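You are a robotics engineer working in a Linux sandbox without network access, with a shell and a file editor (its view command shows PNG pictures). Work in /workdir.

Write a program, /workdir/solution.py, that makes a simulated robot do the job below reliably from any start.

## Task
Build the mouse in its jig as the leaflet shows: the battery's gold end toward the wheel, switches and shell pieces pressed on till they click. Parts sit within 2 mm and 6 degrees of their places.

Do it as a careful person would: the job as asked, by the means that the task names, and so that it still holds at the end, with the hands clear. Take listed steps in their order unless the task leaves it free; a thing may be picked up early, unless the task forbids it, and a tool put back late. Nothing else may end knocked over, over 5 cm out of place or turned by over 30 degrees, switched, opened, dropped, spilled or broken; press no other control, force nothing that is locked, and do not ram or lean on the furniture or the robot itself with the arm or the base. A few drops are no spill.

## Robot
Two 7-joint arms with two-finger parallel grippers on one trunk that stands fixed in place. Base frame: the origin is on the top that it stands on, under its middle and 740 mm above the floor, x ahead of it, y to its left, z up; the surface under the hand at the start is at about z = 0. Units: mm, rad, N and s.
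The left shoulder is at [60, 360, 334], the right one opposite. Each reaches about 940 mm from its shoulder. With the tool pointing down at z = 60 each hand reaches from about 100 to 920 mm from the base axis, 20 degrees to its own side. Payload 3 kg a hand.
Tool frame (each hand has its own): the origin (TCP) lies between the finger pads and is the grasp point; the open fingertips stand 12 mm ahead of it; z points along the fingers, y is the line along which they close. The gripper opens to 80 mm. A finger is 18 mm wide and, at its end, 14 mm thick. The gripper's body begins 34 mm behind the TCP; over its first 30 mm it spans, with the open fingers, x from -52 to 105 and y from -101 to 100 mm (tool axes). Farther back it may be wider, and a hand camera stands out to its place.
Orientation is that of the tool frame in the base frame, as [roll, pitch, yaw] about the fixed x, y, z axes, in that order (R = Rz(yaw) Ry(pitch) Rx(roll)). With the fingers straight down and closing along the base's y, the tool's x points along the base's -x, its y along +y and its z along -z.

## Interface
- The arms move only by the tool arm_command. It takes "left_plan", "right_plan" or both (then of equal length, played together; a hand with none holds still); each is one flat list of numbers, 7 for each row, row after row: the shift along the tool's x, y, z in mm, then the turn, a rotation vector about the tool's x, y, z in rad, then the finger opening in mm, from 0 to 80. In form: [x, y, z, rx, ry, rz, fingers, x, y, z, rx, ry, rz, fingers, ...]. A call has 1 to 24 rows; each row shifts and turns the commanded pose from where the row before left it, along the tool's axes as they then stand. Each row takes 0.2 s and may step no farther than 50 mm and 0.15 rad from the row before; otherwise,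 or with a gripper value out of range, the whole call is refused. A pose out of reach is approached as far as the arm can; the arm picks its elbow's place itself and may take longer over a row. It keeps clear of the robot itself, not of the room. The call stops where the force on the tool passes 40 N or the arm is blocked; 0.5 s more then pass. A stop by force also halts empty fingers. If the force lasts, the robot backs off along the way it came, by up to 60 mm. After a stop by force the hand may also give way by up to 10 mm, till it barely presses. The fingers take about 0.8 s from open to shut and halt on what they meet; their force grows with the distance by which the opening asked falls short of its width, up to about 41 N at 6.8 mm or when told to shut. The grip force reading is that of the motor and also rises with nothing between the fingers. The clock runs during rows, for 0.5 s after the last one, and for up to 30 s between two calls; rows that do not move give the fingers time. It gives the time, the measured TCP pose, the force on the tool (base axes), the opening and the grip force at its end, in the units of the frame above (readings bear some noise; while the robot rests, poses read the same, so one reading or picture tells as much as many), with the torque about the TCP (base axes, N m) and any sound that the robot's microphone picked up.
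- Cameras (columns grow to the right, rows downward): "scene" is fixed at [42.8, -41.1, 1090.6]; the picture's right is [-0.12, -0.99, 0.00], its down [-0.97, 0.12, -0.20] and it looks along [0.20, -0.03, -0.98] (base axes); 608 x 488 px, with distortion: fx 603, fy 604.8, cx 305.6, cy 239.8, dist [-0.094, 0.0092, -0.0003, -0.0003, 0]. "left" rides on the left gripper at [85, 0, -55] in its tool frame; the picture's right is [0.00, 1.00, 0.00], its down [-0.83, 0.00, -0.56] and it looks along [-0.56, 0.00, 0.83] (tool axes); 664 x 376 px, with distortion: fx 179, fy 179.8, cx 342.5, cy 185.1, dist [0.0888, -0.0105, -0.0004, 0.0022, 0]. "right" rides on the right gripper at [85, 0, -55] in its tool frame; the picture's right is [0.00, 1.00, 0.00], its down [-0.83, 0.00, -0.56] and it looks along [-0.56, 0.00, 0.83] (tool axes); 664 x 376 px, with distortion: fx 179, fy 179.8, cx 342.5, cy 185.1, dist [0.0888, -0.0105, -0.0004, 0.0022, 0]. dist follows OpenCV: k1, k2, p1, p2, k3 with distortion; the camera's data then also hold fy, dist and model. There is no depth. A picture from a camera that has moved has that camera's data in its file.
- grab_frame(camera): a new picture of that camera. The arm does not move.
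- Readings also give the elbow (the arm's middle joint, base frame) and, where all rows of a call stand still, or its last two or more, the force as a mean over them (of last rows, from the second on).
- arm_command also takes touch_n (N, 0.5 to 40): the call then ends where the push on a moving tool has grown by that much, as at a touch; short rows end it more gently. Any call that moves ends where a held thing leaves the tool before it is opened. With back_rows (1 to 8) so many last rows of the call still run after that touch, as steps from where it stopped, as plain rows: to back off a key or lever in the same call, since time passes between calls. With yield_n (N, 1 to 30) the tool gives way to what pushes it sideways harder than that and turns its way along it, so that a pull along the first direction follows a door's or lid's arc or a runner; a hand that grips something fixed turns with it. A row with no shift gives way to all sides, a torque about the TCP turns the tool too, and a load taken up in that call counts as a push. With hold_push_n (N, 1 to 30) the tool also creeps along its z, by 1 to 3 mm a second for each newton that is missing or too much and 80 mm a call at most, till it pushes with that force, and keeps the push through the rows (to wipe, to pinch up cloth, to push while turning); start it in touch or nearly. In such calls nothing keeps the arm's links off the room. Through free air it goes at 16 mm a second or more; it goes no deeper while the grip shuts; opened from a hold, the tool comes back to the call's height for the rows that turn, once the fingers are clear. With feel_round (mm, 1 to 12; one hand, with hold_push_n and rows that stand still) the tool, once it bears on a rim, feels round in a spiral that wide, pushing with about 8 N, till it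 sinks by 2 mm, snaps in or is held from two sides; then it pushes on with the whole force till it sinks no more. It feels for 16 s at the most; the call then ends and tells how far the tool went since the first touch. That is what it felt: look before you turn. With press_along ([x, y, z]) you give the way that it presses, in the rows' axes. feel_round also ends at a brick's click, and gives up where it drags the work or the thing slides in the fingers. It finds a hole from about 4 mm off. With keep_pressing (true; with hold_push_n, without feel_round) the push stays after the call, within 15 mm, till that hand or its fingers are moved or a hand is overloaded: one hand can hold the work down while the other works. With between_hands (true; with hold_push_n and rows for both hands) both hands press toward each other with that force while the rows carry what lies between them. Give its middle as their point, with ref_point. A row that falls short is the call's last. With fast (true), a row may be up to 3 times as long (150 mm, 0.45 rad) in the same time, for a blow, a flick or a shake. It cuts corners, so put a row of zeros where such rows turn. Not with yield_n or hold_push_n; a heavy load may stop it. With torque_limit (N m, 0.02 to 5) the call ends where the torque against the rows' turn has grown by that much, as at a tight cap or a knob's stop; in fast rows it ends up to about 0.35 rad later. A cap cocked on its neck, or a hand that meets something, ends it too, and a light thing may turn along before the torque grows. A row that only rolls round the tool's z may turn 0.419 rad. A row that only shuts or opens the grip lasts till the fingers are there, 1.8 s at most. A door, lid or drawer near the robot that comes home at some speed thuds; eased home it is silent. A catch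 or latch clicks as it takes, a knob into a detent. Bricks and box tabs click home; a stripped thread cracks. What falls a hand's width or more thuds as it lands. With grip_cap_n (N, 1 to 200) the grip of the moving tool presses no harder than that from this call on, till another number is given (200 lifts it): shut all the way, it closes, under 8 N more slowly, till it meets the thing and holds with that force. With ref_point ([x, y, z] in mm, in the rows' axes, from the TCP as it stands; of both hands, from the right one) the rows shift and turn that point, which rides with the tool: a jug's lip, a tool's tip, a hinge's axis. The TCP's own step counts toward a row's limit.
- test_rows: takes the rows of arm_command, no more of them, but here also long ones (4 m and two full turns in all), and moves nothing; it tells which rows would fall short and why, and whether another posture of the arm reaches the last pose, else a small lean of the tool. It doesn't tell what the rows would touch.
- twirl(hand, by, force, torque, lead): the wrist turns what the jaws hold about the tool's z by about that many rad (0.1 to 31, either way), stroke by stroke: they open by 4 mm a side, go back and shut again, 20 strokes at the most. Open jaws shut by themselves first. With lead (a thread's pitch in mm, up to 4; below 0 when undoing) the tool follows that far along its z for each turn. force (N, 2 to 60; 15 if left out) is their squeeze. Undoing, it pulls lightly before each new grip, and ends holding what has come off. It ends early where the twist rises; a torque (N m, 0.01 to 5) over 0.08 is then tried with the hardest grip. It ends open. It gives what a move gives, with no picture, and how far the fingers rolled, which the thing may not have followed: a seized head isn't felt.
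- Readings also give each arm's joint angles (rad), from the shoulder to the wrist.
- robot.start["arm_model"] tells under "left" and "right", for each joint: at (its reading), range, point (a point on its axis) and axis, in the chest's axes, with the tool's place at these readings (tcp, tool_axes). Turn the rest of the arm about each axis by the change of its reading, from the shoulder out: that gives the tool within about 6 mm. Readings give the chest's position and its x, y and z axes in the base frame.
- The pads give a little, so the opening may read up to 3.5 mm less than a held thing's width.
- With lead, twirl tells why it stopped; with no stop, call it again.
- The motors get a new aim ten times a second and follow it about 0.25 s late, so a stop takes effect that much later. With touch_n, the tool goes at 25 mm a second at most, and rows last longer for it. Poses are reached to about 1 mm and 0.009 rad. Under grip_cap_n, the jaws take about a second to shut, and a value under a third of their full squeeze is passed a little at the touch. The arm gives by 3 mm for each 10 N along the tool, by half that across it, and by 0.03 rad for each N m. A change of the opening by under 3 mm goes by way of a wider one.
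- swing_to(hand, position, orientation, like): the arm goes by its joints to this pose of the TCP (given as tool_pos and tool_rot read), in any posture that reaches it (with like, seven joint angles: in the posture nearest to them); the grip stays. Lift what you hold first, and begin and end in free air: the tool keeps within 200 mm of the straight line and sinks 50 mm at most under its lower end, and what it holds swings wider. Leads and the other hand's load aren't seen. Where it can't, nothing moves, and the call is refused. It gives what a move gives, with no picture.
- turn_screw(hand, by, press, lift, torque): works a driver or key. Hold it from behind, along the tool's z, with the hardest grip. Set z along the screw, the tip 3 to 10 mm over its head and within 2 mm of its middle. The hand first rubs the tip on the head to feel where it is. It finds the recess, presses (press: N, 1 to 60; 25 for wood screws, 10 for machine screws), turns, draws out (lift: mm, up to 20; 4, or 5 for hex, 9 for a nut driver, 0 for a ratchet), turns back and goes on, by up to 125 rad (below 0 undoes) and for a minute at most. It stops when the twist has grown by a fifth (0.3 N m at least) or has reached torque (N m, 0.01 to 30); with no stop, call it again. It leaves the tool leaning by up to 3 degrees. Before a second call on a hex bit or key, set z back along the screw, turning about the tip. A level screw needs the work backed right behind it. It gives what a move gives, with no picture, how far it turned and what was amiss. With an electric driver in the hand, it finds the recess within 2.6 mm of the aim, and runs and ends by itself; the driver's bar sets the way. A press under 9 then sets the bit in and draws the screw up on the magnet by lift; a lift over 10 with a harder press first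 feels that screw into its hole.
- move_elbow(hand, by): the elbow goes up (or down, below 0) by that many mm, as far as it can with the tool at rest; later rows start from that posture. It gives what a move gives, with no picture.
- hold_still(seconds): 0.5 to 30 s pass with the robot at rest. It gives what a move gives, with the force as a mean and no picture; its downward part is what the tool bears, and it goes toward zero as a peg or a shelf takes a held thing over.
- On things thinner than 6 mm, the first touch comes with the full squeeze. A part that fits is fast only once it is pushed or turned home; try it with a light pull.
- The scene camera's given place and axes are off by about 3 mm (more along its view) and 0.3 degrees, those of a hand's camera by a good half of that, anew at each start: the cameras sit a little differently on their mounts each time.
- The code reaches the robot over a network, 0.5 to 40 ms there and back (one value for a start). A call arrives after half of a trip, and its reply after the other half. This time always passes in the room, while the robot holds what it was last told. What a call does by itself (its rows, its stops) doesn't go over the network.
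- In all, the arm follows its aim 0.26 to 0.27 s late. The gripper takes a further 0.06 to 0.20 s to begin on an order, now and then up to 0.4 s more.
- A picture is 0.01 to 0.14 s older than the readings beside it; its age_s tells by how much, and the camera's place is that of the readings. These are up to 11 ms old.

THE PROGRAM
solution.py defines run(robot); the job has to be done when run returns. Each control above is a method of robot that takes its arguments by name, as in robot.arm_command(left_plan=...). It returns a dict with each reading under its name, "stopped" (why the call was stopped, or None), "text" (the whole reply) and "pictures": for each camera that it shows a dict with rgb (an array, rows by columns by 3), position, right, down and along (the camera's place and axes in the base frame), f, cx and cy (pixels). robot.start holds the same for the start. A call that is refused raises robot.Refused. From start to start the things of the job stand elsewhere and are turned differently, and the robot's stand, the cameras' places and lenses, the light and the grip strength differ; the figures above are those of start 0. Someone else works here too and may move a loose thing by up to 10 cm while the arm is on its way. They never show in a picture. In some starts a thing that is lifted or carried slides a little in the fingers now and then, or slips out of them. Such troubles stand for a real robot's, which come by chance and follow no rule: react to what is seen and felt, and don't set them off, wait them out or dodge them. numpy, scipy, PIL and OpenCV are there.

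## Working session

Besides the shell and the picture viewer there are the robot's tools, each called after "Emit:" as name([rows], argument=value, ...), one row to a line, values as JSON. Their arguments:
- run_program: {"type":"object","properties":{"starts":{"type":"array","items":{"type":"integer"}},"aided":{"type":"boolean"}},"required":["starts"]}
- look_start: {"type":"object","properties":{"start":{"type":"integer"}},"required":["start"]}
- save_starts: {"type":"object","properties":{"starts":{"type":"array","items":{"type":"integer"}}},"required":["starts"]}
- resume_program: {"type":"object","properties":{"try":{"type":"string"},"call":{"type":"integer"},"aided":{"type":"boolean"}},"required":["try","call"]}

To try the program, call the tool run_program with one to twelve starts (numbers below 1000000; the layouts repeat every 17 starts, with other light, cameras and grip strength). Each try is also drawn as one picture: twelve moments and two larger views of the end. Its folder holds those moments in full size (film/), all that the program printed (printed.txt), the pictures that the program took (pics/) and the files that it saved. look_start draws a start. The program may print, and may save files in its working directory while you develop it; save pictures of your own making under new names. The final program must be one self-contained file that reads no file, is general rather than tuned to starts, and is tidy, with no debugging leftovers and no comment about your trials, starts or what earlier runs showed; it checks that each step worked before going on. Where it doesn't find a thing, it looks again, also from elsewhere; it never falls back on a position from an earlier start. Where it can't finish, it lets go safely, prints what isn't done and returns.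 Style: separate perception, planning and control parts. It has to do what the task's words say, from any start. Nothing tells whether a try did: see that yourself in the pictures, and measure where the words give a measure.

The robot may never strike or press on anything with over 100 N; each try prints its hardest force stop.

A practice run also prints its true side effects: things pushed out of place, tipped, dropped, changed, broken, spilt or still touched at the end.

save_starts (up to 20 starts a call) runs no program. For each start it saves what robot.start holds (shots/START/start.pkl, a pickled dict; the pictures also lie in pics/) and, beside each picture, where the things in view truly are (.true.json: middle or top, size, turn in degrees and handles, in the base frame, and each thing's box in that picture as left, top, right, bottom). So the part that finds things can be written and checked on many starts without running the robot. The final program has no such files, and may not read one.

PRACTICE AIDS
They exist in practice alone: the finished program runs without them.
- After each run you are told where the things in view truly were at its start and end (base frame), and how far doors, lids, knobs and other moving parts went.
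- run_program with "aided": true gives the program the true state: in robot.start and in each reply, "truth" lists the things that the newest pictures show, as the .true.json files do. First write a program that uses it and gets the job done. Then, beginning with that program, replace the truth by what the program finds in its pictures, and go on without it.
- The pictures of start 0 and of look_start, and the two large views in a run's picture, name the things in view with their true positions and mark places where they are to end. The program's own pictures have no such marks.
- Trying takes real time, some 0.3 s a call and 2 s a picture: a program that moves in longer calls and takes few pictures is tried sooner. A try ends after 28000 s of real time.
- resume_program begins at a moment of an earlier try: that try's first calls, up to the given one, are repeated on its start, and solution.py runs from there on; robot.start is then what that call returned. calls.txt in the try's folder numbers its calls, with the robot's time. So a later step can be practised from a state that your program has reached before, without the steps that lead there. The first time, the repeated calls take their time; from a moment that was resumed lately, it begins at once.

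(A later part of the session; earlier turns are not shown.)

Emit:
run_program(starts=[146,147,148,150,151,152,153,154], aided=true)

```text
start 146: the program ran to its end; ended at 1621 s after 849 calls; force stops 0; side effects: ms nose is still touched; picture: runs/044_start146/film.png
truly, at the start (base frame, mm): sensor lens middle [305.0, 186.0, 20.0], turned -20.0 degrees; mouse circuit board middle [363.0, 220.0, 21.0], turned -105.0 degrees; steel weight middle [255.0, -208.0, 19.0], turned -88.0 degrees; steel weight middle [125.0, 1.0, 7.0], turned -61.0 degrees; scroll wheel middle [255.0, 50.0, 26.0], turned -90.0 degrees; mouse battery middle [404.0, -127.0, 19.0], turned 101.0 degrees; red microswitch middle [146.0, 183.0, 17.0], turned -112.0 degrees; red microswitch middle [398.0, 87.0, 17.0], turned -4.0 degrees; nose strip middle [305.0, -324.0, 16.0], turned -23.0 degrees; orange speed key middle [345.0, -62.0, 16.0], turned -131.0 degrees; left mouse button middle [265.0, 263.0, 20.0], turned -131.0 degrees; right mouse button middle [359.0, -200.0, 20.0], turned 59.0 degrees; teal palm cover middle [410.0, -25.0, 28.0], turned -147.0 degrees; mouse leaflet middle [577.0, -55.0, 133.0], turned -89.0 degrees; brown work board middle [300.0, -35.0, 15.0], turned -90.0 degrees
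truly, at the end (base frame, mm): sensor lens middle [261.0, -35.0, 22.0], turned -90.0 degrees; mouse circuit board middle [276.0, -35.0, 30.0], turned -90.0 degrees; steel weight middle [225.0, -18.0, 22.0], turned -68.0 degrees; steel weight middle [226.0, -52.0, 22.0], turned 150.0 degrees; scroll wheel middle [284.0, -35.0, 37.0], turned -90.0 degrees; mouse battery middle [226.0, -35.0, 21.0], turned -90.0 degrees; red microswitch middle [287.0, -48.0, 27.0], turned -90.0 degrees; nose strip middle [372.0, 470.0, 456.0], turned 90.0 degrees; orange speed key middle [263.0, -35.0, 37.0], turned -90.0 degrees; left mouse button middle [265.0, 263.0, 20.0], turned -131.0 degrees; right mouse button middle [359.0, -200.0, 20.0], turned 58.0 degrees; teal palm cover middle [410.0, -25.0, 28.0], turned -147.0 degrees
!! 754 there is no room to grasp it
!! 763 there is no room to grasp it
!! 789 there is no room to grasp it
!! 798 there is no room to grasp it
!! 808 there is no room to grasp it
!! 817 there is no room to grasp it
!! 826 there is no room to grasp it
!! 836 there is no room to grasp it
Stopped at the nose strip: there is no room to grasp it. Not fitted: nose strip, left button, right button, palm cover.
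848 [3472s cpu 1920s 566M]

start 147: the program ran to its end; ended at 2444 s after 1506 calls; force stops 0; side effects: ms palm is still touched; picture: runs/044_start147/film.png
truly, at the start (base frame, mm): sensor lens middle [122.0, -46.0, 8.0], turned -137.0 degrees; mouse circuit board middle [242.0, 272.0, 21.0], turned -165.0 degrees; steel weight middle [416.0, 18.0, 19.0], turned 75.0 degrees; steel weight middle [101.0, -2.0, 7.0], turned -139.0 degrees; scroll wheel middle [255.0, 50.0, 26.0], turned -90.0 degrees; mouse battery middle [162.0, 192.0, 19.0], turned -59.0 degrees; red microswitch middle [239.0, 148.0, 17.0], turned 132.0 degrees; red microswitch middle [141.0, -154.0, 17.0], turned -102.0 degrees; nose strip middle [366.0, 21.0, 16.0], turned 171.0 degrees; orange speed key middle [406.0, -91.0, 16.0], turned -145.0 degrees; left mouse button middle [346.0, -200.0, 20.0], turned -49.0 degrees; right mouse button middle [335.0, -87.0, 20.0], turned -76.0 degrees; teal palm cover middle [333.0, 235.0, 28.0], turned -136.0 degrees; mouse leaflet middle [578.0, -57.0, 133.0], turned -90.0 degrees; brown work board middle [300.0, -35.0, 15.0], turned -90.0 degrees; grey mouse base middle [250.0, -35.0, 19.0], turned -90.0 degrees
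truly, at the end (base frame, mm): sensor lens middle [261.0, -34.0, 22.0], turned -89.0 degrees; mouse circuit board middle [275.0, -34.0, 30.0], turned -89.0 degrees; steel weight middle [225.0, -51.0, 22.0], turned 72.0 degrees; steel weight middle [225.0, -18.0, 22.0], turned -114.0 degrees; scroll wheel middle [283.0, -35.0, 37.0], turned -89.0 degrees; mouse battery middle [225.0, -34.0, 21.0], turned 91.0 degrees; nose strip middle [301.0, -33.0, 27.0], turned -90.0 degrees; orange speed key middle [262.0, -34.0, 37.0], turned -89.0 degrees; left mouse button middle [279.0, -17.0, 33.0], turned -89.0 degrees; right mouse button middle [280.0, -50.0, 33.0], turned -89.0 degrees; teal palm cover middle [221.0, -35.0, 51.0], turned -89.0 degrees; grey mouse base middle [249.0, -34.0, 19.0], turned -89.0 degrees; brown work board middle [300.0, -35.0, 15.0], turned -90.0 degrees; mouse leaflet middle [578.0, -57.0, 133.0], turned -90.0 degrees
!! 158 it is no longer where it was seen
!! 230 it slid in the fingers
!! 846 it slid in the fingers
!! 924 it slid in the fingers
KeyError: 'dev limit'
1501 [2328s cpu 445s 696M]

start 148: the program ran to its end; ended at 1732 s after 1034 calls; force stops 0; side effects: none; picture: runs/044_start148/film.png
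truly, at the start (base frame, mm): sensor lens middle [385.0, -224.0, 20.0], turned -85.0 degrees; mouse circuit board middle [449.0, -22.0, 21.0], turned 170.0 degrees; steel weight middle [335.0, -122.0, 19.0], turned 129.0 degrees; steel weight middle [210.0, -266.0, 19.0], turned -4.0 degrees; scroll wheel middle [305.0, 50.0, 26.0], turned -90.0 degrees; mouse battery middle [374.0, -288.0, 19.0], turned -153.0 degrees; red microswitch middle [382.0, -10.0, 17.0], turned -93.0 degrees; red microswitch middle [372.0, 138.0, 17.0], turned -166.0 degrees; nose strip middle [146.0, -128.0, 4.0], turned 54.0 degrees; orange speed key middle [155.0, -24.0, 2.0], turned -156.0 degrees; left mouse button middle [486.0, 121.0, 20.0], turned -1.0 degrees; right mouse button middle [209.0, 71.0, 20.0], turned 44.0 degrees; teal palm cover middle [260.0, 232.0, 28.0], turned 101.0 degrees; mouse leaflet middle [625.0, -35.0, 133.0], turned -90.0 degrees; brown work board middle [350.0, -35.0, 15.0], turned -90.0 degrees; grey mouse base middle [300.0, -35.0, 19.0], turned -90.0 degrees
truly, at the end (base frame, mm): steel weight middle [275.0, -19.0, 22.0], turned -113.0 degrees; steel weight middle [276.0, -52.0, 22.0], turned 26.0 degrees; scroll wheel middle [333.0, -35.0, 37.0], turned -89.0 degrees; mouse battery middle [275.0, -36.0, 22.0], turned 91.0 degrees; orange speed key middle [312.0, -36.0, 37.0], turned -89.0 degrees; left mouse button middle [330.0, -18.0, 33.0], turned -89.0 degrees; right mouse button middle [330.0, -52.0, 33.0], turned -90.0 degrees; teal palm cover middle [274.0, -36.0, 33.0], turned -89.0 degrees
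!! 577 the other hand missed it
!! 624 it is no longer where it was seen
!! 954 it is no longer where it was seen
The mouse is built.
1028 [1575s cpu 213s 364M]

start 150: the program ran to its end; ended at 2699 s after 1520 calls; force stops 0; side effects: none; picture: runs/044_start150/film.png
truly, at the start (base frame, mm): sensor lens middle [253.0, -324.0, 20.0], turned 23.0 degrees; mouse circuit board middle [375.0, 161.0, 21.0], turned 106.0 degrees; steel weight middle [108.0, -13.0, 7.0], turned 7.0 degrees; steel weight middle [307.0, -19.0, 19.0], turned 136.0 degrees; scroll wheel middle [255.0, 0.0, 26.0], turned -90.0 degrees; mouse battery middle [393.0, -183.0, 19.0], turned 20.0 degrees; red microswitch middle [214.0, -277.0, 17.0], turned 96.0 degrees; red microswitch middle [215.0, 219.0, 17.0], turned 168.0 degrees; nose strip middle [175.0, -211.0, 16.0], turned -46.0 degrees; orange speed key middle [343.0, -118.0, 16.0], turned -173.0 degrees; left mouse button middle [347.0, -66.0, 20.0], turned -167.0 degrees; right mouse button middle [384.0, 84.0, 20.0], turned 6.0 degrees; teal palm cover middle [161.0, 90.0, 27.0], turned 79.0 degrees; mouse leaflet middle [575.0, -85.0, 133.0], turned -90.0 degrees; brown work board middle [300.0, -85.0, 15.0], turned -90.0 degrees; grey mouse base middle [250.0, -85.0, 19.0], turned -90.0 degrees
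truly, at the end (base frame, mm): sensor lens middle [262.0, -85.0, 22.0], turned 90.0 degrees; mouse circuit board middle [276.0, -85.0, 30.0], turned -90.0 degrees; steel weight middle [226.0, -69.0, 22.0], turned 135.0 degrees; steel weight middle [226.0, -102.0, 22.0], turned -166.0 degrees; scroll wheel middle [284.0, -85.0, 37.0], turned -90.0 degrees; mouse battery middle [225.0, -86.0, 22.0], turned -90.0 degrees; red microswitch middle [287.0, -98.0, 27.0], turned -90.0 degrees; red microswitch middle [287.0, -72.0, 27.0], turned 91.0 degrees; nose strip middle [302.0, -85.0, 27.0], turned -89.0 degrees; orange speed key middle [263.0, -85.0, 37.0], turned -90.0 degrees; left mouse button middle [473.0, -198.0, 13.0], turned 180.0 degrees; right mouse button middle [366.0, 92.0, 20.0], turned 72.0 degrees; teal palm cover middle [161.0, 90.0, 27.0], turned 79.0 degrees; grey mouse base middle [250.0, -85.0, 19.0], turned -90.0 degrees; brown work board middle [300.0, -85.0, 15.0], turned -90.0 degrees; mouse leaflet middle [575.0, -85.0, 133.0], turned -90.0 degrees
!! 285 the right arm stopped on its way: out of reach
!! 293 it is no longer where it was seen
!! 466 the right arm stopped on its way: out of reach
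!! 595 it slid in the fingers
!! 940 there is no room to grasp it
!! 1073 the left arm stopped on its way: out of reach
KeyError: 'dev limit'
1501 [2463s cpu 487s 596M]

start 151: the program ran to its end; ended at 1462 s after 820 calls; force stops 1, the hardest at 40 N; side effects: none; picture: runs/044_start151/film.png
truly, at the start (base frame, mm): sensor lens middle [394.0, -76.0, 20.0], turned -156.0 degrees; mouse circuit board middle [408.0, -145.0, 21.0], turned -93.0 degrees; steel weight middle [340.0, -233.0, 19.0], turned 135.0 degrees; steel weight middle [141.0, 27.0, 19.0], turned -178.0 degrees; scroll wheel middle [255.0, 50.0, 26.0], turned -90.0 degrees; mouse battery middle [423.0, 12.0, 19.0], turned 80.0 degrees; red microswitch middle [409.0, 47.0, 17.0], turned -156.0 degrees; nose strip middle [371.0, 37.0, 16.0], turned -29.0 degrees; orange speed key middle [156.0, -28.0, 16.0], turned -23.0 degrees; left mouse button middle [89.0, -94.0, 8.0], turned 100.0 degrees; right mouse button middle [265.0, -98.0, 20.0], turned -5.0 degrees; teal palm cover middle [361.0, 167.0, 28.0], turned 41.0 degrees; mouse leaflet middle [575.0, -35.0, 133.0], turned -90.0 degrees; brown work board middle [300.0, -35.0, 15.0], turned -90.0 degrees
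truly, at the end (base frame, mm): sensor lens middle [261.0, -35.0, 22.0], turned 91.0 degrees; mouse circuit board middle [275.0, -35.0, 30.0], turned -89.0 degrees; steel weight middle [225.0, -19.0, 22.0], turned -111.0 degrees; steel weight middle [225.0, -52.0, 22.0], turned 6.0 degrees; scroll wheel middle [283.0, -35.0, 37.0], turned -89.0 degrees; mouse battery middle [224.0, -36.0, 22.0], turned -89.0 degrees; red microswitch middle [287.0, -47.0, 27.0], turned -89.0 degrees; nose strip middle [471.0, -195.0, 4.0], turned -10.0 degrees; orange speed key middle [263.0, -35.0, 37.0], turned -89.0 degrees; left mouse button middle [380.0, -46.0, 20.0], turned 157.0 degrees; right mouse button middle [265.0, -98.0, 20.0], turned -5.0 degrees; teal palm cover middle [361.0, 167.0, 28.0], turned 41.0 degrees
!! 514 the fingers missed it
!! 648 the fingers missed it
!! 757 there is no room to grasp it
!! 766 there is no room to grasp it
!! 776 there is no room to grasp it
!! 786 there is no room to grasp it
!! 796 there is no room to grasp it
!! 805 there is no room to grasp it
Stopped at the nose strip: there is no room to grasp it. Not fitted: nose strip, left button, right button, palm cover.
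816 [1592s cpu 365s 534M]

start 152: the program ran to its end; ended at 1931 s after 1159 calls; force stops 0; side effects: none; picture: runs/044_start152/film.png
truly, at the start (base frame, mm): sensor lens middle [304.0, -76.0, 20.0], turned 130.0 degrees; mouse circuit board middle [466.0, 204.0, 21.0], turned 115.0 degrees; steel weight middle [304.0, -147.0, 19.0], turned 17.0 degrees; steel weight middle [225.0, -214.0, 19.0], turned -153.0 degrees; scroll wheel middle [305.0, 100.0, 26.0], turned -90.0 degrees; mouse battery middle [168.0, 221.0, 7.0], turned -1.0 degrees; red microswitch middle [389.0, 169.0, 17.0], turned 146.0 degrees; red microswitch middle [330.0, 248.0, 17.0], turned -13.0 degrees; nose strip middle [282.0, 65.0, 16.0], turned -40.0 degrees; orange speed key middle [420.0, -212.0, 16.0], turned -109.0 degrees; left mouse button middle [372.0, 271.0, 20.0], turned -96.0 degrees; right mouse button middle [515.0, 85.0, 19.0], turned -175.0 degrees; teal palm cover middle [440.0, -1.0, 28.0], turned -10.0 degrees; mouse leaflet middle [625.0, 15.0, 133.0], turned -90.0 degrees; brown work board middle [350.0, 15.0, 15.0], turned -90.0 degrees; grey mouse base middle [300.0, 15.0, 19.0], turned -90.0 degrees
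truly, at the end (base frame, mm): sensor lens middle [312.0, 15.0, 22.0], turned 90.0 degrees; mouse circuit board middle [326.0, 14.0, 30.0], turned -90.0 degrees; steel weight middle [276.0, -2.0, 22.0], turned 28.0 degrees; steel weight middle [276.0, 31.0, 22.0], turned -88.0 degrees; scroll wheel middle [334.0, 15.0, 37.0], turned -90.0 degrees; mouse battery middle [275.0, 15.0, 22.0], turned -90.0 degrees; red microswitch middle [337.0, 2.0, 27.0], turned -91.0 degrees; nose strip middle [352.0, 14.0, 27.0], turned -89.0 degrees; orange speed key middle [313.0, 14.0, 37.0], turned -90.0 degrees; left mouse button middle [332.0, 32.0, 35.0], turned -90.0 degrees; right mouse button middle [515.0, 85.0, 19.0], turned -175.0 degrees; teal palm cover middle [440.0, -1.0, 28.0], turned -10.0 degrees
!! 683 it slid in the fingers
Stopped at the left button: it was not found. Not fitted: left button, right button, palm cover.
1156 [1880s cpu 388s 713M]

start 153: the program ran to its end; ended at 2114 s after 1189 calls; force stops 0; side effects: none; picture: runs/044_start153/film.png
truly, at the start (base frame, mm): sensor lens middle [142.0, 33.0, 20.0], turned 146.0 degrees; mouse circuit board middle [415.0, -176.0, 21.0], turned -88.0 degrees; steel weight middle [311.0, 14.0, 19.0], turned -19.0 degrees; steel weight middle [361.0, -124.0, 19.0], turned 52.0 degrees; scroll wheel middle [255.0, 0.0, 26.0], turned -90.0 degrees; mouse battery middle [387.0, -58.0, 19.0], turned 100.0 degrees; red microswitch middle [264.0, 168.0, 17.0], turned 40.0 degrees; red microswitch middle [300.0, -158.0, 17.0], turned -9.0 degrees; nose strip middle [265.0, -382.0, 16.0], turned 124.0 degrees; orange speed key middle [318.0, -324.0, 16.0], turned -18.0 degrees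; left mouse button middle [341.0, 38.0, 23.0], turned 69.0 degrees; right mouse button middle [120.0, -235.0, 8.0], turned 24.0 degrees; teal palm cover middle [110.0, 141.0, 21.0], turned 94.0 degrees; mouse leaflet middle [574.0, -50.0, 133.0], turned -90.0 degrees
truly, at the end (base frame, mm): steel weight middle [226.0, -69.0, 22.0], turned 29.0 degrees; steel weight middle [227.0, -103.0, 22.0], turned 0.0 degrees; scroll wheel middle [284.0, -85.0, 37.0], turned -89.0 degrees; mouse battery middle [226.0, -86.0, 22.0], turned -89.0 degrees; nose strip middle [302.0, -85.0, 27.0], turned -89.0 degrees; orange speed key middle [264.0, -85.0, 37.0], turned -89.0 degrees; left mouse button middle [281.0, -68.0, 33.0], turned -88.0 degrees; right mouse button middle [281.0, -102.0, 33.0], turned -90.0 degrees; teal palm cover middle [225.0, -86.0, 33.0], turned -89.0 degrees
!! 939 the fingers missed it
The mouse is built.
1181 [2072s cpu 426s 580M]

start 154: the program ran to its end; ended at 1230 s after 790 calls; force stops 1, the hardest at 40 N; side effects: none; picture: runs/044_start154/film.png
truly, at the start (base frame, mm): sensor lens middle [159.0, 179.0, 8.0], turned -77.0 degrees; mouse circuit board middle [483.0, 130.0, 21.0], turned 148.0 degrees; steel weight middle [169.0, -140.0, 7.0], turned 161.0 degrees; steel weight middle [159.0, 21.0, 7.0], turned -63.0 degrees; scroll wheel middle [305.0, 100.0, 26.0], turned -90.0 degrees; mouse battery middle [408.0, 41.0, 19.0], turned 99.0 degrees; red microswitch middle [311.0, 306.0, 17.0], turned 161.0 degrees; red microswitch middle [404.0, 141.0, 17.0], turned 57.0 degrees; nose strip middle [165.0, -200.0, 4.0], turned 9.0 degrees; orange speed key middle [383.0, 4.0, 16.0], turned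 74.0 degrees; left mouse button middle [372.0, -188.0, 20.0], turned -151.0 degrees; right mouse button middle [461.0, -109.0, 20.0], turned 105.0 degrees; teal palm cover middle [424.0, 243.0, 28.0], turned 156.0 degrees; mouse leaflet middle [625.0, 15.0, 133.0], turned -90.0 degrees; brown work board middle [350.0, 15.0, 15.0], turned -90.0 degrees
truly, at the end (base frame, mm): sensor lens middle [311.0, 15.0, 22.0], turned -89.0 degrees; mouse circuit board middle [325.0, 15.0, 30.0], turned -89.0 degrees; steel weight middle [276.0, -2.0, 22.0], turned -121.0 degrees; steel weight middle [275.0, 31.0, 22.0], turned 20.0 degrees; scroll wheel middle [333.0, 16.0, 37.0], turned -89.0 degrees; mouse battery middle [274.0, 14.0, 21.0], turned -89.0 degrees; red microswitch middle [336.0, 3.0, 27.0], turned -90.0 degrees; nose strip middle [351.0, 16.0, 27.0], turned -89.0 degrees; orange speed key middle [312.0, 15.0, 37.0], turned -89.0 degrees; left mouse button middle [417.0, -159.0, 22.0], turned -92.0 degrees; right mouse button middle [436.0, -115.0, 20.0], turned -126.0 degrees; teal palm cover middle [424.0, 243.0, 28.0], turned 156.0 degrees
!! 563 it slid in the fingers
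!! 765 the right arm stopped on its way: stopped in row 2 (right hand): the force on the tool passed its limit
Stopped at the left button: it slipped out of the fingers. Not fitted: left button, right button, palm cover.
788 [1211s cpu 172s 378M]
```

```bash
cd /workdir && ls && wc -l src/*.py && ls runs 2>/dev/null | tail -20
```

```text
__pycache__
avg.py
build.py
cam.py
db.pkl
dev.py
dev_a.py
dev_b.py
dev_c.py
dev_d.py
dev_s.py
drv.py
e.py
ed.py
final.py
fitm.py
fs.py
fv.py
hs.py
lg.py
lib.py
lint.py
mdl.py
mont.py
ot.sh
pics
pp.py
qs.py
runs
shots
solution.py
src
src_bak41
src_old1
src_old2
st.py
start0
sv.py
t.py
t1.py
t10.py
t11.py
t12.py
t13.py
t14.py
t15.py
t16.py
t17.py
t18.py
t19.py
t2.py
t20.py
t21.py
t22.py
t23.py
t24.py
t25.py
t26.py
t27.py
t28.py
t3.py
t30.py
t31.py
t32.py
t33.py
t34.py
t35.py
t4.py
t5.py
t6.py
t7.py
t8.py
t9.py
truth.py
v
vw.py
wrap.py
    97 src/00_head.py
    84 src/10_mesh.py
   247 src/15_parts.py
    36 src/17_hand.py
   249 src/20_view.py
    75 src/22_calib.py
   249 src/24_fit.py
   212 src/26_survey.py
   203 src/40_kin.py
   262 src/42_grasp.py
   463 src/44_plan.py
   184 src/60_arm.py
   247 src/61_scout.py
   372 src/62_builder.py
  2980 total
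042_start135
042_start136
042_start137
042_start138
042_start144
042_start149
043_start139
043_start140
043_start141
043_start142
043_start143
043_start145
044_start146
044_start147
044_start148
044_start150
044_start151
044_start152
044_start153
044_start154
```

```bash
cd /workdir && cat src/62_builder.py
```

```text
# =============================================================================
# CONTROL: building the mouse
# =============================================================================

class Builder:
    """Fits the parts one after the other, and makes sure of each."""

    def __init__(self, robot):
        readings = dict(robot.start)
        chest = np.array(readings["chest position"])
        room = Room([readings["arm_model"][side]["point"][0] + chest for side in ("left", "right")])
        self.ear = Ear()
        self.arms = left, right = [Arm(robot, side, readings, room, self.ear) for side in ("left", "right")]
        left.other, right.other = right, left
        self.bench = Bench(room)
        self.planner = Planner(self.bench, self.arms)
        self.scout = Scout(robot, self.arms, self.bench, self.planner)
        self.placed = set()
        self.stumbles = 0
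        self.unsettled = False

    def pick(self, find, approach):
        arm, tool = approach.arm, approach.path[-1]
        arm.other.park()
        arm.opening = approach.opening
        arm.follow(approach, 2)
        tool = shifted(tool, Z * max(0.3 - self.bench.finger_height(tool[None], approach.opening)[0], 0))
        picture = arm.picture()
        again = find_near(find.kind, [picture], find.pose, self.bench.scenery([find]), sway=(0, 0, 0.1), leeway=TIGHT)
        print('  again', round(again.quality, 2), round(drift(again, find, picture.pose), 2), 'cost', round(approach.cost, 1))
        if again.quality < 0.25 and not find.steady or drift(again, find, picture.pose) > 1.5:
            find.sure = False
            arm.travel(approach.path[0])
            raise Setback("it is no longer where it was seen")
        if not self.grasp(arm, tool, approach, find):
            find.sure = False
            arm.travel(*approach.path[1::-1], step=20)
            raise Setback("the fingers missed it")
        self.scout.forget(find)
        self.stumbles = 0
        arm.travel(approach.lift, approach.path[0], step=20)
        return arm

    def grasp(self, arm, tool, approach, find):
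        """Closes the fingers on a part at a tool pose close ahead, and tells whether they hold it."""
        spare = max(1.5 - self.bench.finger_height(tool[None], approach.opening)[0], 0)
        arm.travel(shifted(tool, 15 * approach.retreat), rest=2)
        arm.glide(shifted(tool, 12 * approach.retreat))
        arm.glide(shifted(tool, spare * Z))
        if np.linalg.norm(arm.force) > 8:
            print('  bumped', arm.force)
            arm.reach.refused.append(arm.joints)
            return False
        if spare:
            arm.move(shifted(arm.aim, Z * min(tool[2, 3] - arm.pose[2, 3], 0)), step=0.4, rest=1, touch_n=3)
        arm.set_fingers(0, GENTLE if approach.makeshift else GRIP)
        print('  grasp', arm.side, dstr(arm.pose, tool), 'width', arm.width, 'of', round(approach.width, 1), arm.force, round(spare, 1))
        if arm.width < EMPTY or abs(arm.width - approach.width + 1) > 2.5 and not approach.makeshift:
            find.misses += arm.width < EMPTY
            arm.reach.refused.append(arm.joints)
            arm.set_fingers(max(approach.opening, arm.width + RELEASE + 1))
            return False
        error = apply(inverse(tool), arm.pose[:3, 3]) * (1, 0, 1)
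        held = squared(find.kind, shifted(inverse(tool) @ find.pose, -error), approach.width)
        arm.held = Find(find.kind, held, quality=1.0)
        return True

    def find_held(self, arm, pictures):
        leeway = (2, 0.5, 2, 0.01, 0.1, 0.01) if len(pictures) > 1 else TIGHT
        find = find_near(arm.held.kind, pictures, arm.held.pose, self.bench.things(), arm.side,
                         reach=(4, 2, 4), sway=(0.1, 0.4, 0.1), leeway=leeway)
        print('  held', len(pictures), dstr(find.pose, arm.held.pose, find.kind.shape.centre), round(find.evidence), round(find.quality, 2), arm.width)
        return find

    def has_slid(self, arm):
        return drift(self.find_held(arm, [arm.picture()]), arm.held, arm.camera.mount) > 1.2

    def check_hold(self, arm, width):
        if abs(arm.width - width) > 0.35 or self.has_slid(arm):
            raise Setback("it slid in the fingers")

    def meet(self, hold, visit, stages=None):
        visit.arm.park()
        hold.arm.swing(hold.postures[-1], hold.path[-1])
        visit.arm.follow(visit, stages)

    def inspect(self, arm):
        """Measures with both hands' cameras how the part lies in the fingers."""
        pictures = [arm.picture()]
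        for _ in range(2):
            cameras = [apply(inverse(picture.hands[arm.side][1]), picture.pose[:3, 3]) for picture in pictures]
            self.meet(*needed(self.planner.inspection(arm, cameras), "it cannot be shown to the other hand"))
            pictures.append(arm.other.picture())
            arm.other.travel(backed(arm.other.aim, STAND_OFF))
        arm.held = self.find_held(arm, pictures)

    def pass_on(self, give, take):
        giver, taker = give.arm, take.arm
        taker.opening = take.opening
        self.meet(give, take, 2)
        giver.held = self.find_held(giver, [giver.picture(), taker.picture()])
        part = Find(giver.held.kind, giver.pose @ giver.held.pose)
        if not self.grasp(taker, part.pose @ take.grasp, take, part):
            taker.travel(backed(taker.aim, 20), backed(taker.aim, STAND_OFF), step=20)
            raise Setback("the other hand missed it")
        giver.release()
        giver.travel(backed(giver.aim, 20), backed(giver.aim, STAND_OFF), step=20)
        return taker

    def lay_down(self, arm, step=None):
        lay = needed(self.planner.laying(arm, step), "it cannot be laid down")
        arm.other.park()
        arm.follow(lay, 1)
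        arm.travel(shifted(lay.path[-1], 12 * Z), rest=1)
        arm.move(shifted(lay.path[-1], -8 * Z), step=0.85, touch_n=3)
        kind, place = arm.held.kind, apply(arm.pose, arm.held.centre)
        print('  laid', LOG.n, place.round(), dstr(arm.pose, lay.path[-1]), (arm.pose @ arm.held.pose)[2, :3])
        arm.release()
        arm.travel(*(backed(arm.aim, distance) for distance in (2, 6, 20)), raised(backed(arm.aim, 20)), step=15)
        return place, kind

    def rake(self, find, approach, stroke):
        arm, tool = approach.arm, approach.path[-1]
        arm.other.park()
        arm.opening = approach.opening
        arm.follow(approach, 2)
        self.scout.forget(find)
        arm.travel(shifted(tool, 20 * approach.retreat), rest=3)
        arm.glide(shifted(tool, 17 * approach.retreat))
        arm.glide(tool)
        arm.move(shifted(tool, stroke), step=4, touch_n=8)
        arm.travel(shifted(arm.aim, 35 * approach.retreat), approach.path[0], step=20)
        self.scout.examine(find.centre + stroke, find.kind)

    def relocate(self, find, step=None):
        """Carries a part to a free spot, or first measures it for that, and tells whether it can be grasped at all."""
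        approach = self.planner.makeshift_pick(find)
        if approach and not find.sure:
            self.scout.review(find)
        elif approach:
            arm = self.pick(find, approach)
            had_room = np.linalg.norm((find.centre - self.bench.free_spot())[:2]) < 25
            self.scout.examine(*self.lay_down(arm, step if had_room else None))
        return approach is not None

    def make_room(self, find, step):
        """Moves a part that lies awkwardly to a better spot, or else a part that is in its way."""
        neighbours = self.bench.around(find, 1, 45)
        doubtful = [other for other in neighbours if not other.sure]
        for other in doubtful:
            self.scout.review(other)
        if doubtful or self.relocate(find, step) or any(map(self.relocate, neighbours)):
            return
        raking = self.planner.raking(find)
        if raking:
            self.rake(find, *raking)
        elif not any(map(self.relocate, self.bench.around(find, 45, 110))):
            find.sure = False
            raise Setback("there is no room to grasp it")

    def take_up(self, step):
        for _ in range(6):
            find = self.scout.locate(step.kind)
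            approach = self.planner.pick(find, step)
            if approach:
                return self.pick(find, approach)
            self.make_room(find, step)
        raise Setback("there is no room to grasp it")

    def fetch(self, step):
        """Gets the part into a hand, held so that it can be seated; gives that hand's way to the seat."""
        arm = next((arm for arm in self.arms if arm.held), None)
        doubtful = arm is not None
        self.stumbles += doubtful
        self.planner.seat_grasps.cache_clear()
        for _ in range(7):
            arm = arm or self.take_up(step)
            if doubtful or step.kind in STEMMED or self.has_slid(arm):
                self.inspect(arm)
            known = arm.held.kind is step.kind and arm.held.quality > 0.2 and self.stumbles < 3
            approach = known and self.planner.seating(arm, step)
            if approach:
                return approach
            meeting = known and self.planner.meeting(arm, step)
            if meeting:
                arm, doubtful = self.pass_on(*meeting), True
            else:
                self.scout.examine(*self.lay_down(arm, step if known else None))
                arm, doubtful = None, False
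        raise Setback("no grasp was found with which it can be seated")

    def seat(self, step, approach):
        arm, width = approach.arm, approach.arm.width
        goal = twin_nearest(step.kind, self.bench.entry(step, 0), approach.path[-1] @ arm.held.pose)
        arm.other.park()
        arm.follow(approach, 1)
        self.check_hold(arm, width)
        above = self.bench.base[:3, :3] @ (0, -step.berth, max(step.lead, 7) + 8)
        hover = shifted(goal, above) @ inverse(arm.held.pose)
        arm.travel(hover, rest=1)
        print('  hover', LOG.n, arm.side, pstr(inverse(arm.held.pose)))
        self.check_hold(arm, width)
        arm.glide(shifted(hover, -2 * Z))
        snaps = self.ear.snaps
        self.insert(arm, step, goal)
        if step.clicks and not step.drop and self.ear.snaps == snaps:
            arm.move(shifted(goal, -6 * Z) @ inverse(arm.held.pose), step=0.7, touch_n=PUSH)
            print('   push', dstr(arm.pose @ arm.held.pose, goal, step.foot), vars(self.ear))
        self.tuck(arm, step, 0.7, 3.0)
        self.placed.add(step)
        arm.release()
        self.lift_off(arm)

    def tuck(self, arm, step, rise, force):
        if step.tuck:
            start = shifted(arm.aim, rise * Z)
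            arm.move(start, shifted(start, -step.tuck * self.bench.base[:3, 1]), step=0.5, rest=1, touch_n=force)
            print('   tuck', (arm.pose - start)[:3, 3] @ self.bench.base[:3, :3], arm.force)

    @staticmethod
    def lift_off(arm):
        arm.travel(*(shifted(arm.aim, height * Z) for height in (1, 3, 6, 12, 20)), raised(shifted(arm.aim, 20 * Z)))

    def insert(self, arm, step, goal):
        """Lowers the part till it touches, again and again round the place, till it sinks into its seat."""
        tool, target = goal @ inverse(arm.held.pose), apply(goal, step.foot)
        hole, error = Hole(self.bench.base[:3, :3], step.doubt), np.zeros(3)
        width, snaps = arm.width, self.ear.snaps
        for attempt in range(18):
            aim = hole.likeliest() - error
            arm.glide(shifted(tool, aim + Z * (step.lead + 1.5)))
            arm.move(shifted(tool, aim + Z * (step.drop - 1.5)), step=0.7, touch_n=min(4 + 2 * attempt, 8))
            foot = apply(arm.pose @ arm.held.pose, step.foot) - target
            print('   poke', foot @ self.bench.base[:3, :3], *vars(self.ear).values(), arm.width)
            if self.ear.snaps > snaps or foot[2] < step.gate:
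                return
            if abs(arm.width - width) > 1.2:
                raise Setback("it turned in the fingers")
            hole.missed(foot)
            error += 0.4 * ((foot - aim) * (1, 1, 0) - error)
        raise Setback("it did not go into its seat")

    def press(self, step, approach, height):
        """Presses a part, which stands about this far above its place, home with the shut fingers."""
        arm, tool = approach.arm, approach.path[-1]
        arm.other.park()
        arm.opening = 0.0
        arm.follow(approach, 1)
        arm.travel(shifted(tool, Z * (height + 16)), rest=2)
        arm.glide(shifted(tool, Z * (height + 8)))
        arm.move(shifted(tool, -6 * Z), step=0.85, touch_n=PUSH if step.kind in (SWITCH, *SHELLS) else GENTLE)
        self.tuck(arm, step, 0.0, PUSH)
        print('   press', step.kind.name, LOG.n, dstr(arm.pose, tool), vars(self.ear), apply(inverse(self.bench.base), tool[:3, 3]), tool[:3, 2])
        self.lift_off(arm)

    def unfastened(self):
        """How many of the parts that are in and should click have not done so, or have come off again."""
        return sum(step.clicks for step in self.placed) - self.ear.snaps + self.ear.pops

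    def refasten(self, spare=0):
        """Presses the fitted parts, the slender ones first, till all that have come off have clicked again."""
        for step in sorted(reversed(self.bench.fitted), key=lambda step: step.kind not in (NOSE, KEY)):
            for _ in range(4):
                pops = self.ear.pops
                approach = step.clicks and self.unfastened() > spare and self.planner.pressing(step)
                if approach:
                    self.press(step, approach, 0)
                if self.ear.pops == pops:
                    break

    def is_home(self, step, find, offset, angle, pressed):
        """Whether a part sits well. Once something has popped off, a missing click may be another part's."""
        if step.clicks:
            return self.unfastened() <= 0 or pressed and self.ear.pops and find.quality > 0.5 and offset < 1.2
        return find.quality > 0.3 and offset < 1.7 and angle < 0.1

    def take_stock(self, step):
        """After a setback, sees where the board is and where a part has fallen, which may be into its own seat."""
        self.unsettled = False
        self.scout.follow_board()
        for arm in self.arms:
            lost, arm.lost = arm.lost, None
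            if lost and not arm.other.held and lost.kind in self.bench.missing():
                self.scout.last_seen = lost.centre
                self.scout.seek(lost.kind)
                for find in self.bench.known(step.kind):
                    if mismatch(step.kind, find.pose, self.bench.goal(step)) < 4:
                        self.scout.forget(find)
                        self.placed.add(step)

    def fit(self, step):
        """Puts a part in its place, presses it home if need be, and makes sure that it sits there."""
        print(LOG.n, step.kind.name, dump(self), clock())
        if self.unsettled:
            self.take_stock(step)
        if step not in self.placed:
            self.seat(step, self.fetch(step))
        for pressed in range(3):
            for find in self.scout.checks(step):
                goal = Find(step.kind, self.bench.goal(step))
                offset, angle = np.linalg.norm(find.centre - goal.centre), separation(find.pose, goal.pose)[1]
                if self.is_home(step, find, offset, angle, pressed):
                    self.bench.fitted[step] = goal if step.clicks else find
                    return
                if step.clicks and find.quality > 0.5:
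                    break
            if find.quality < 0.45 or offset > 6 or angle > 0.3 or pressed == 2:
                break
            self.refasten(spare=step.clicks)
            self.press(step, needed(self.planner.pressing(step), "there is no room to press it"), offset)
        self.placed.remove(step)
        self.scout.last_seen = goal.centre
        if find.quality > 0.8:
            self.bench.loose.append(replace(find, sure=True))
        raise Setback("it does not sit in its place")

    def recover(self):
        """Brings both hands into free air."""
        self.unsettled = True
        for arm in sorted(self.arms, key=lambda arm: arm.held is not None):
            arm.aim = arm.pose
            if separation(arm.pose, arm.other.pose)[0] < STAND_OFF:
                arm.move(backed(arm.aim, STAND_OFF), step=20)
            elif arm.pose[2, 3] < CARRY_HEIGHT - 5:
                arm.move(raised(arm.aim), step=15)

    def persist(self, job, tries):
        """Tries a job till it works; the last setback is passed on."""
        for _ in range(tries - 1):
            try:
                return job()
            except Setback as reason:
                print('!!', LOG.n, reason, LOG.setback())
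                with contextlib.suppress(Setback):
                    self.recover()
        return job()

    def build(self):
        self.persist(self.scout.find_board, 3)
        self.scout.survey()
        for step in STEPS:
            self.persist(functools.partial(self.fit, step), 10)
            for earlier in self.scout.displaced():
                del self.bench.fitted[earlier]
                self.persist(functools.partial(self.fit, earlier), 10)
            self.persist(self.refasten, 3)

    def finish(self):
        """Lays down what is still held and takes the hands away."""
        self.recover()
        for arm in self.arms:
            if arm.held:
                self.lay_down(arm)
        for arm in self.arms:
            arm.park()


def run(robot):
    builder = Builder(robot)
    try:
        builder.build()
        if builder.unfastened() > 0:
            print(f"All parts are in, but {builder.unfastened()} came off and did not click again.")
        else:
            print("The mouse is built.")
    except (Setback, Defeat, robot.Refused) as reason:
        names = [step.kind.name for step in builder.bench.unfitted()]
        print(f"Stopped at the {names[0]}: {reason}. Not fitted: {', '.join(names)}.")
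    try:
        builder.persist(builder.finish, 3)
    except (Setback, Defeat, robot.Refused) as reason:
        print(f"The hands could not be taken away: {reason}.")
```

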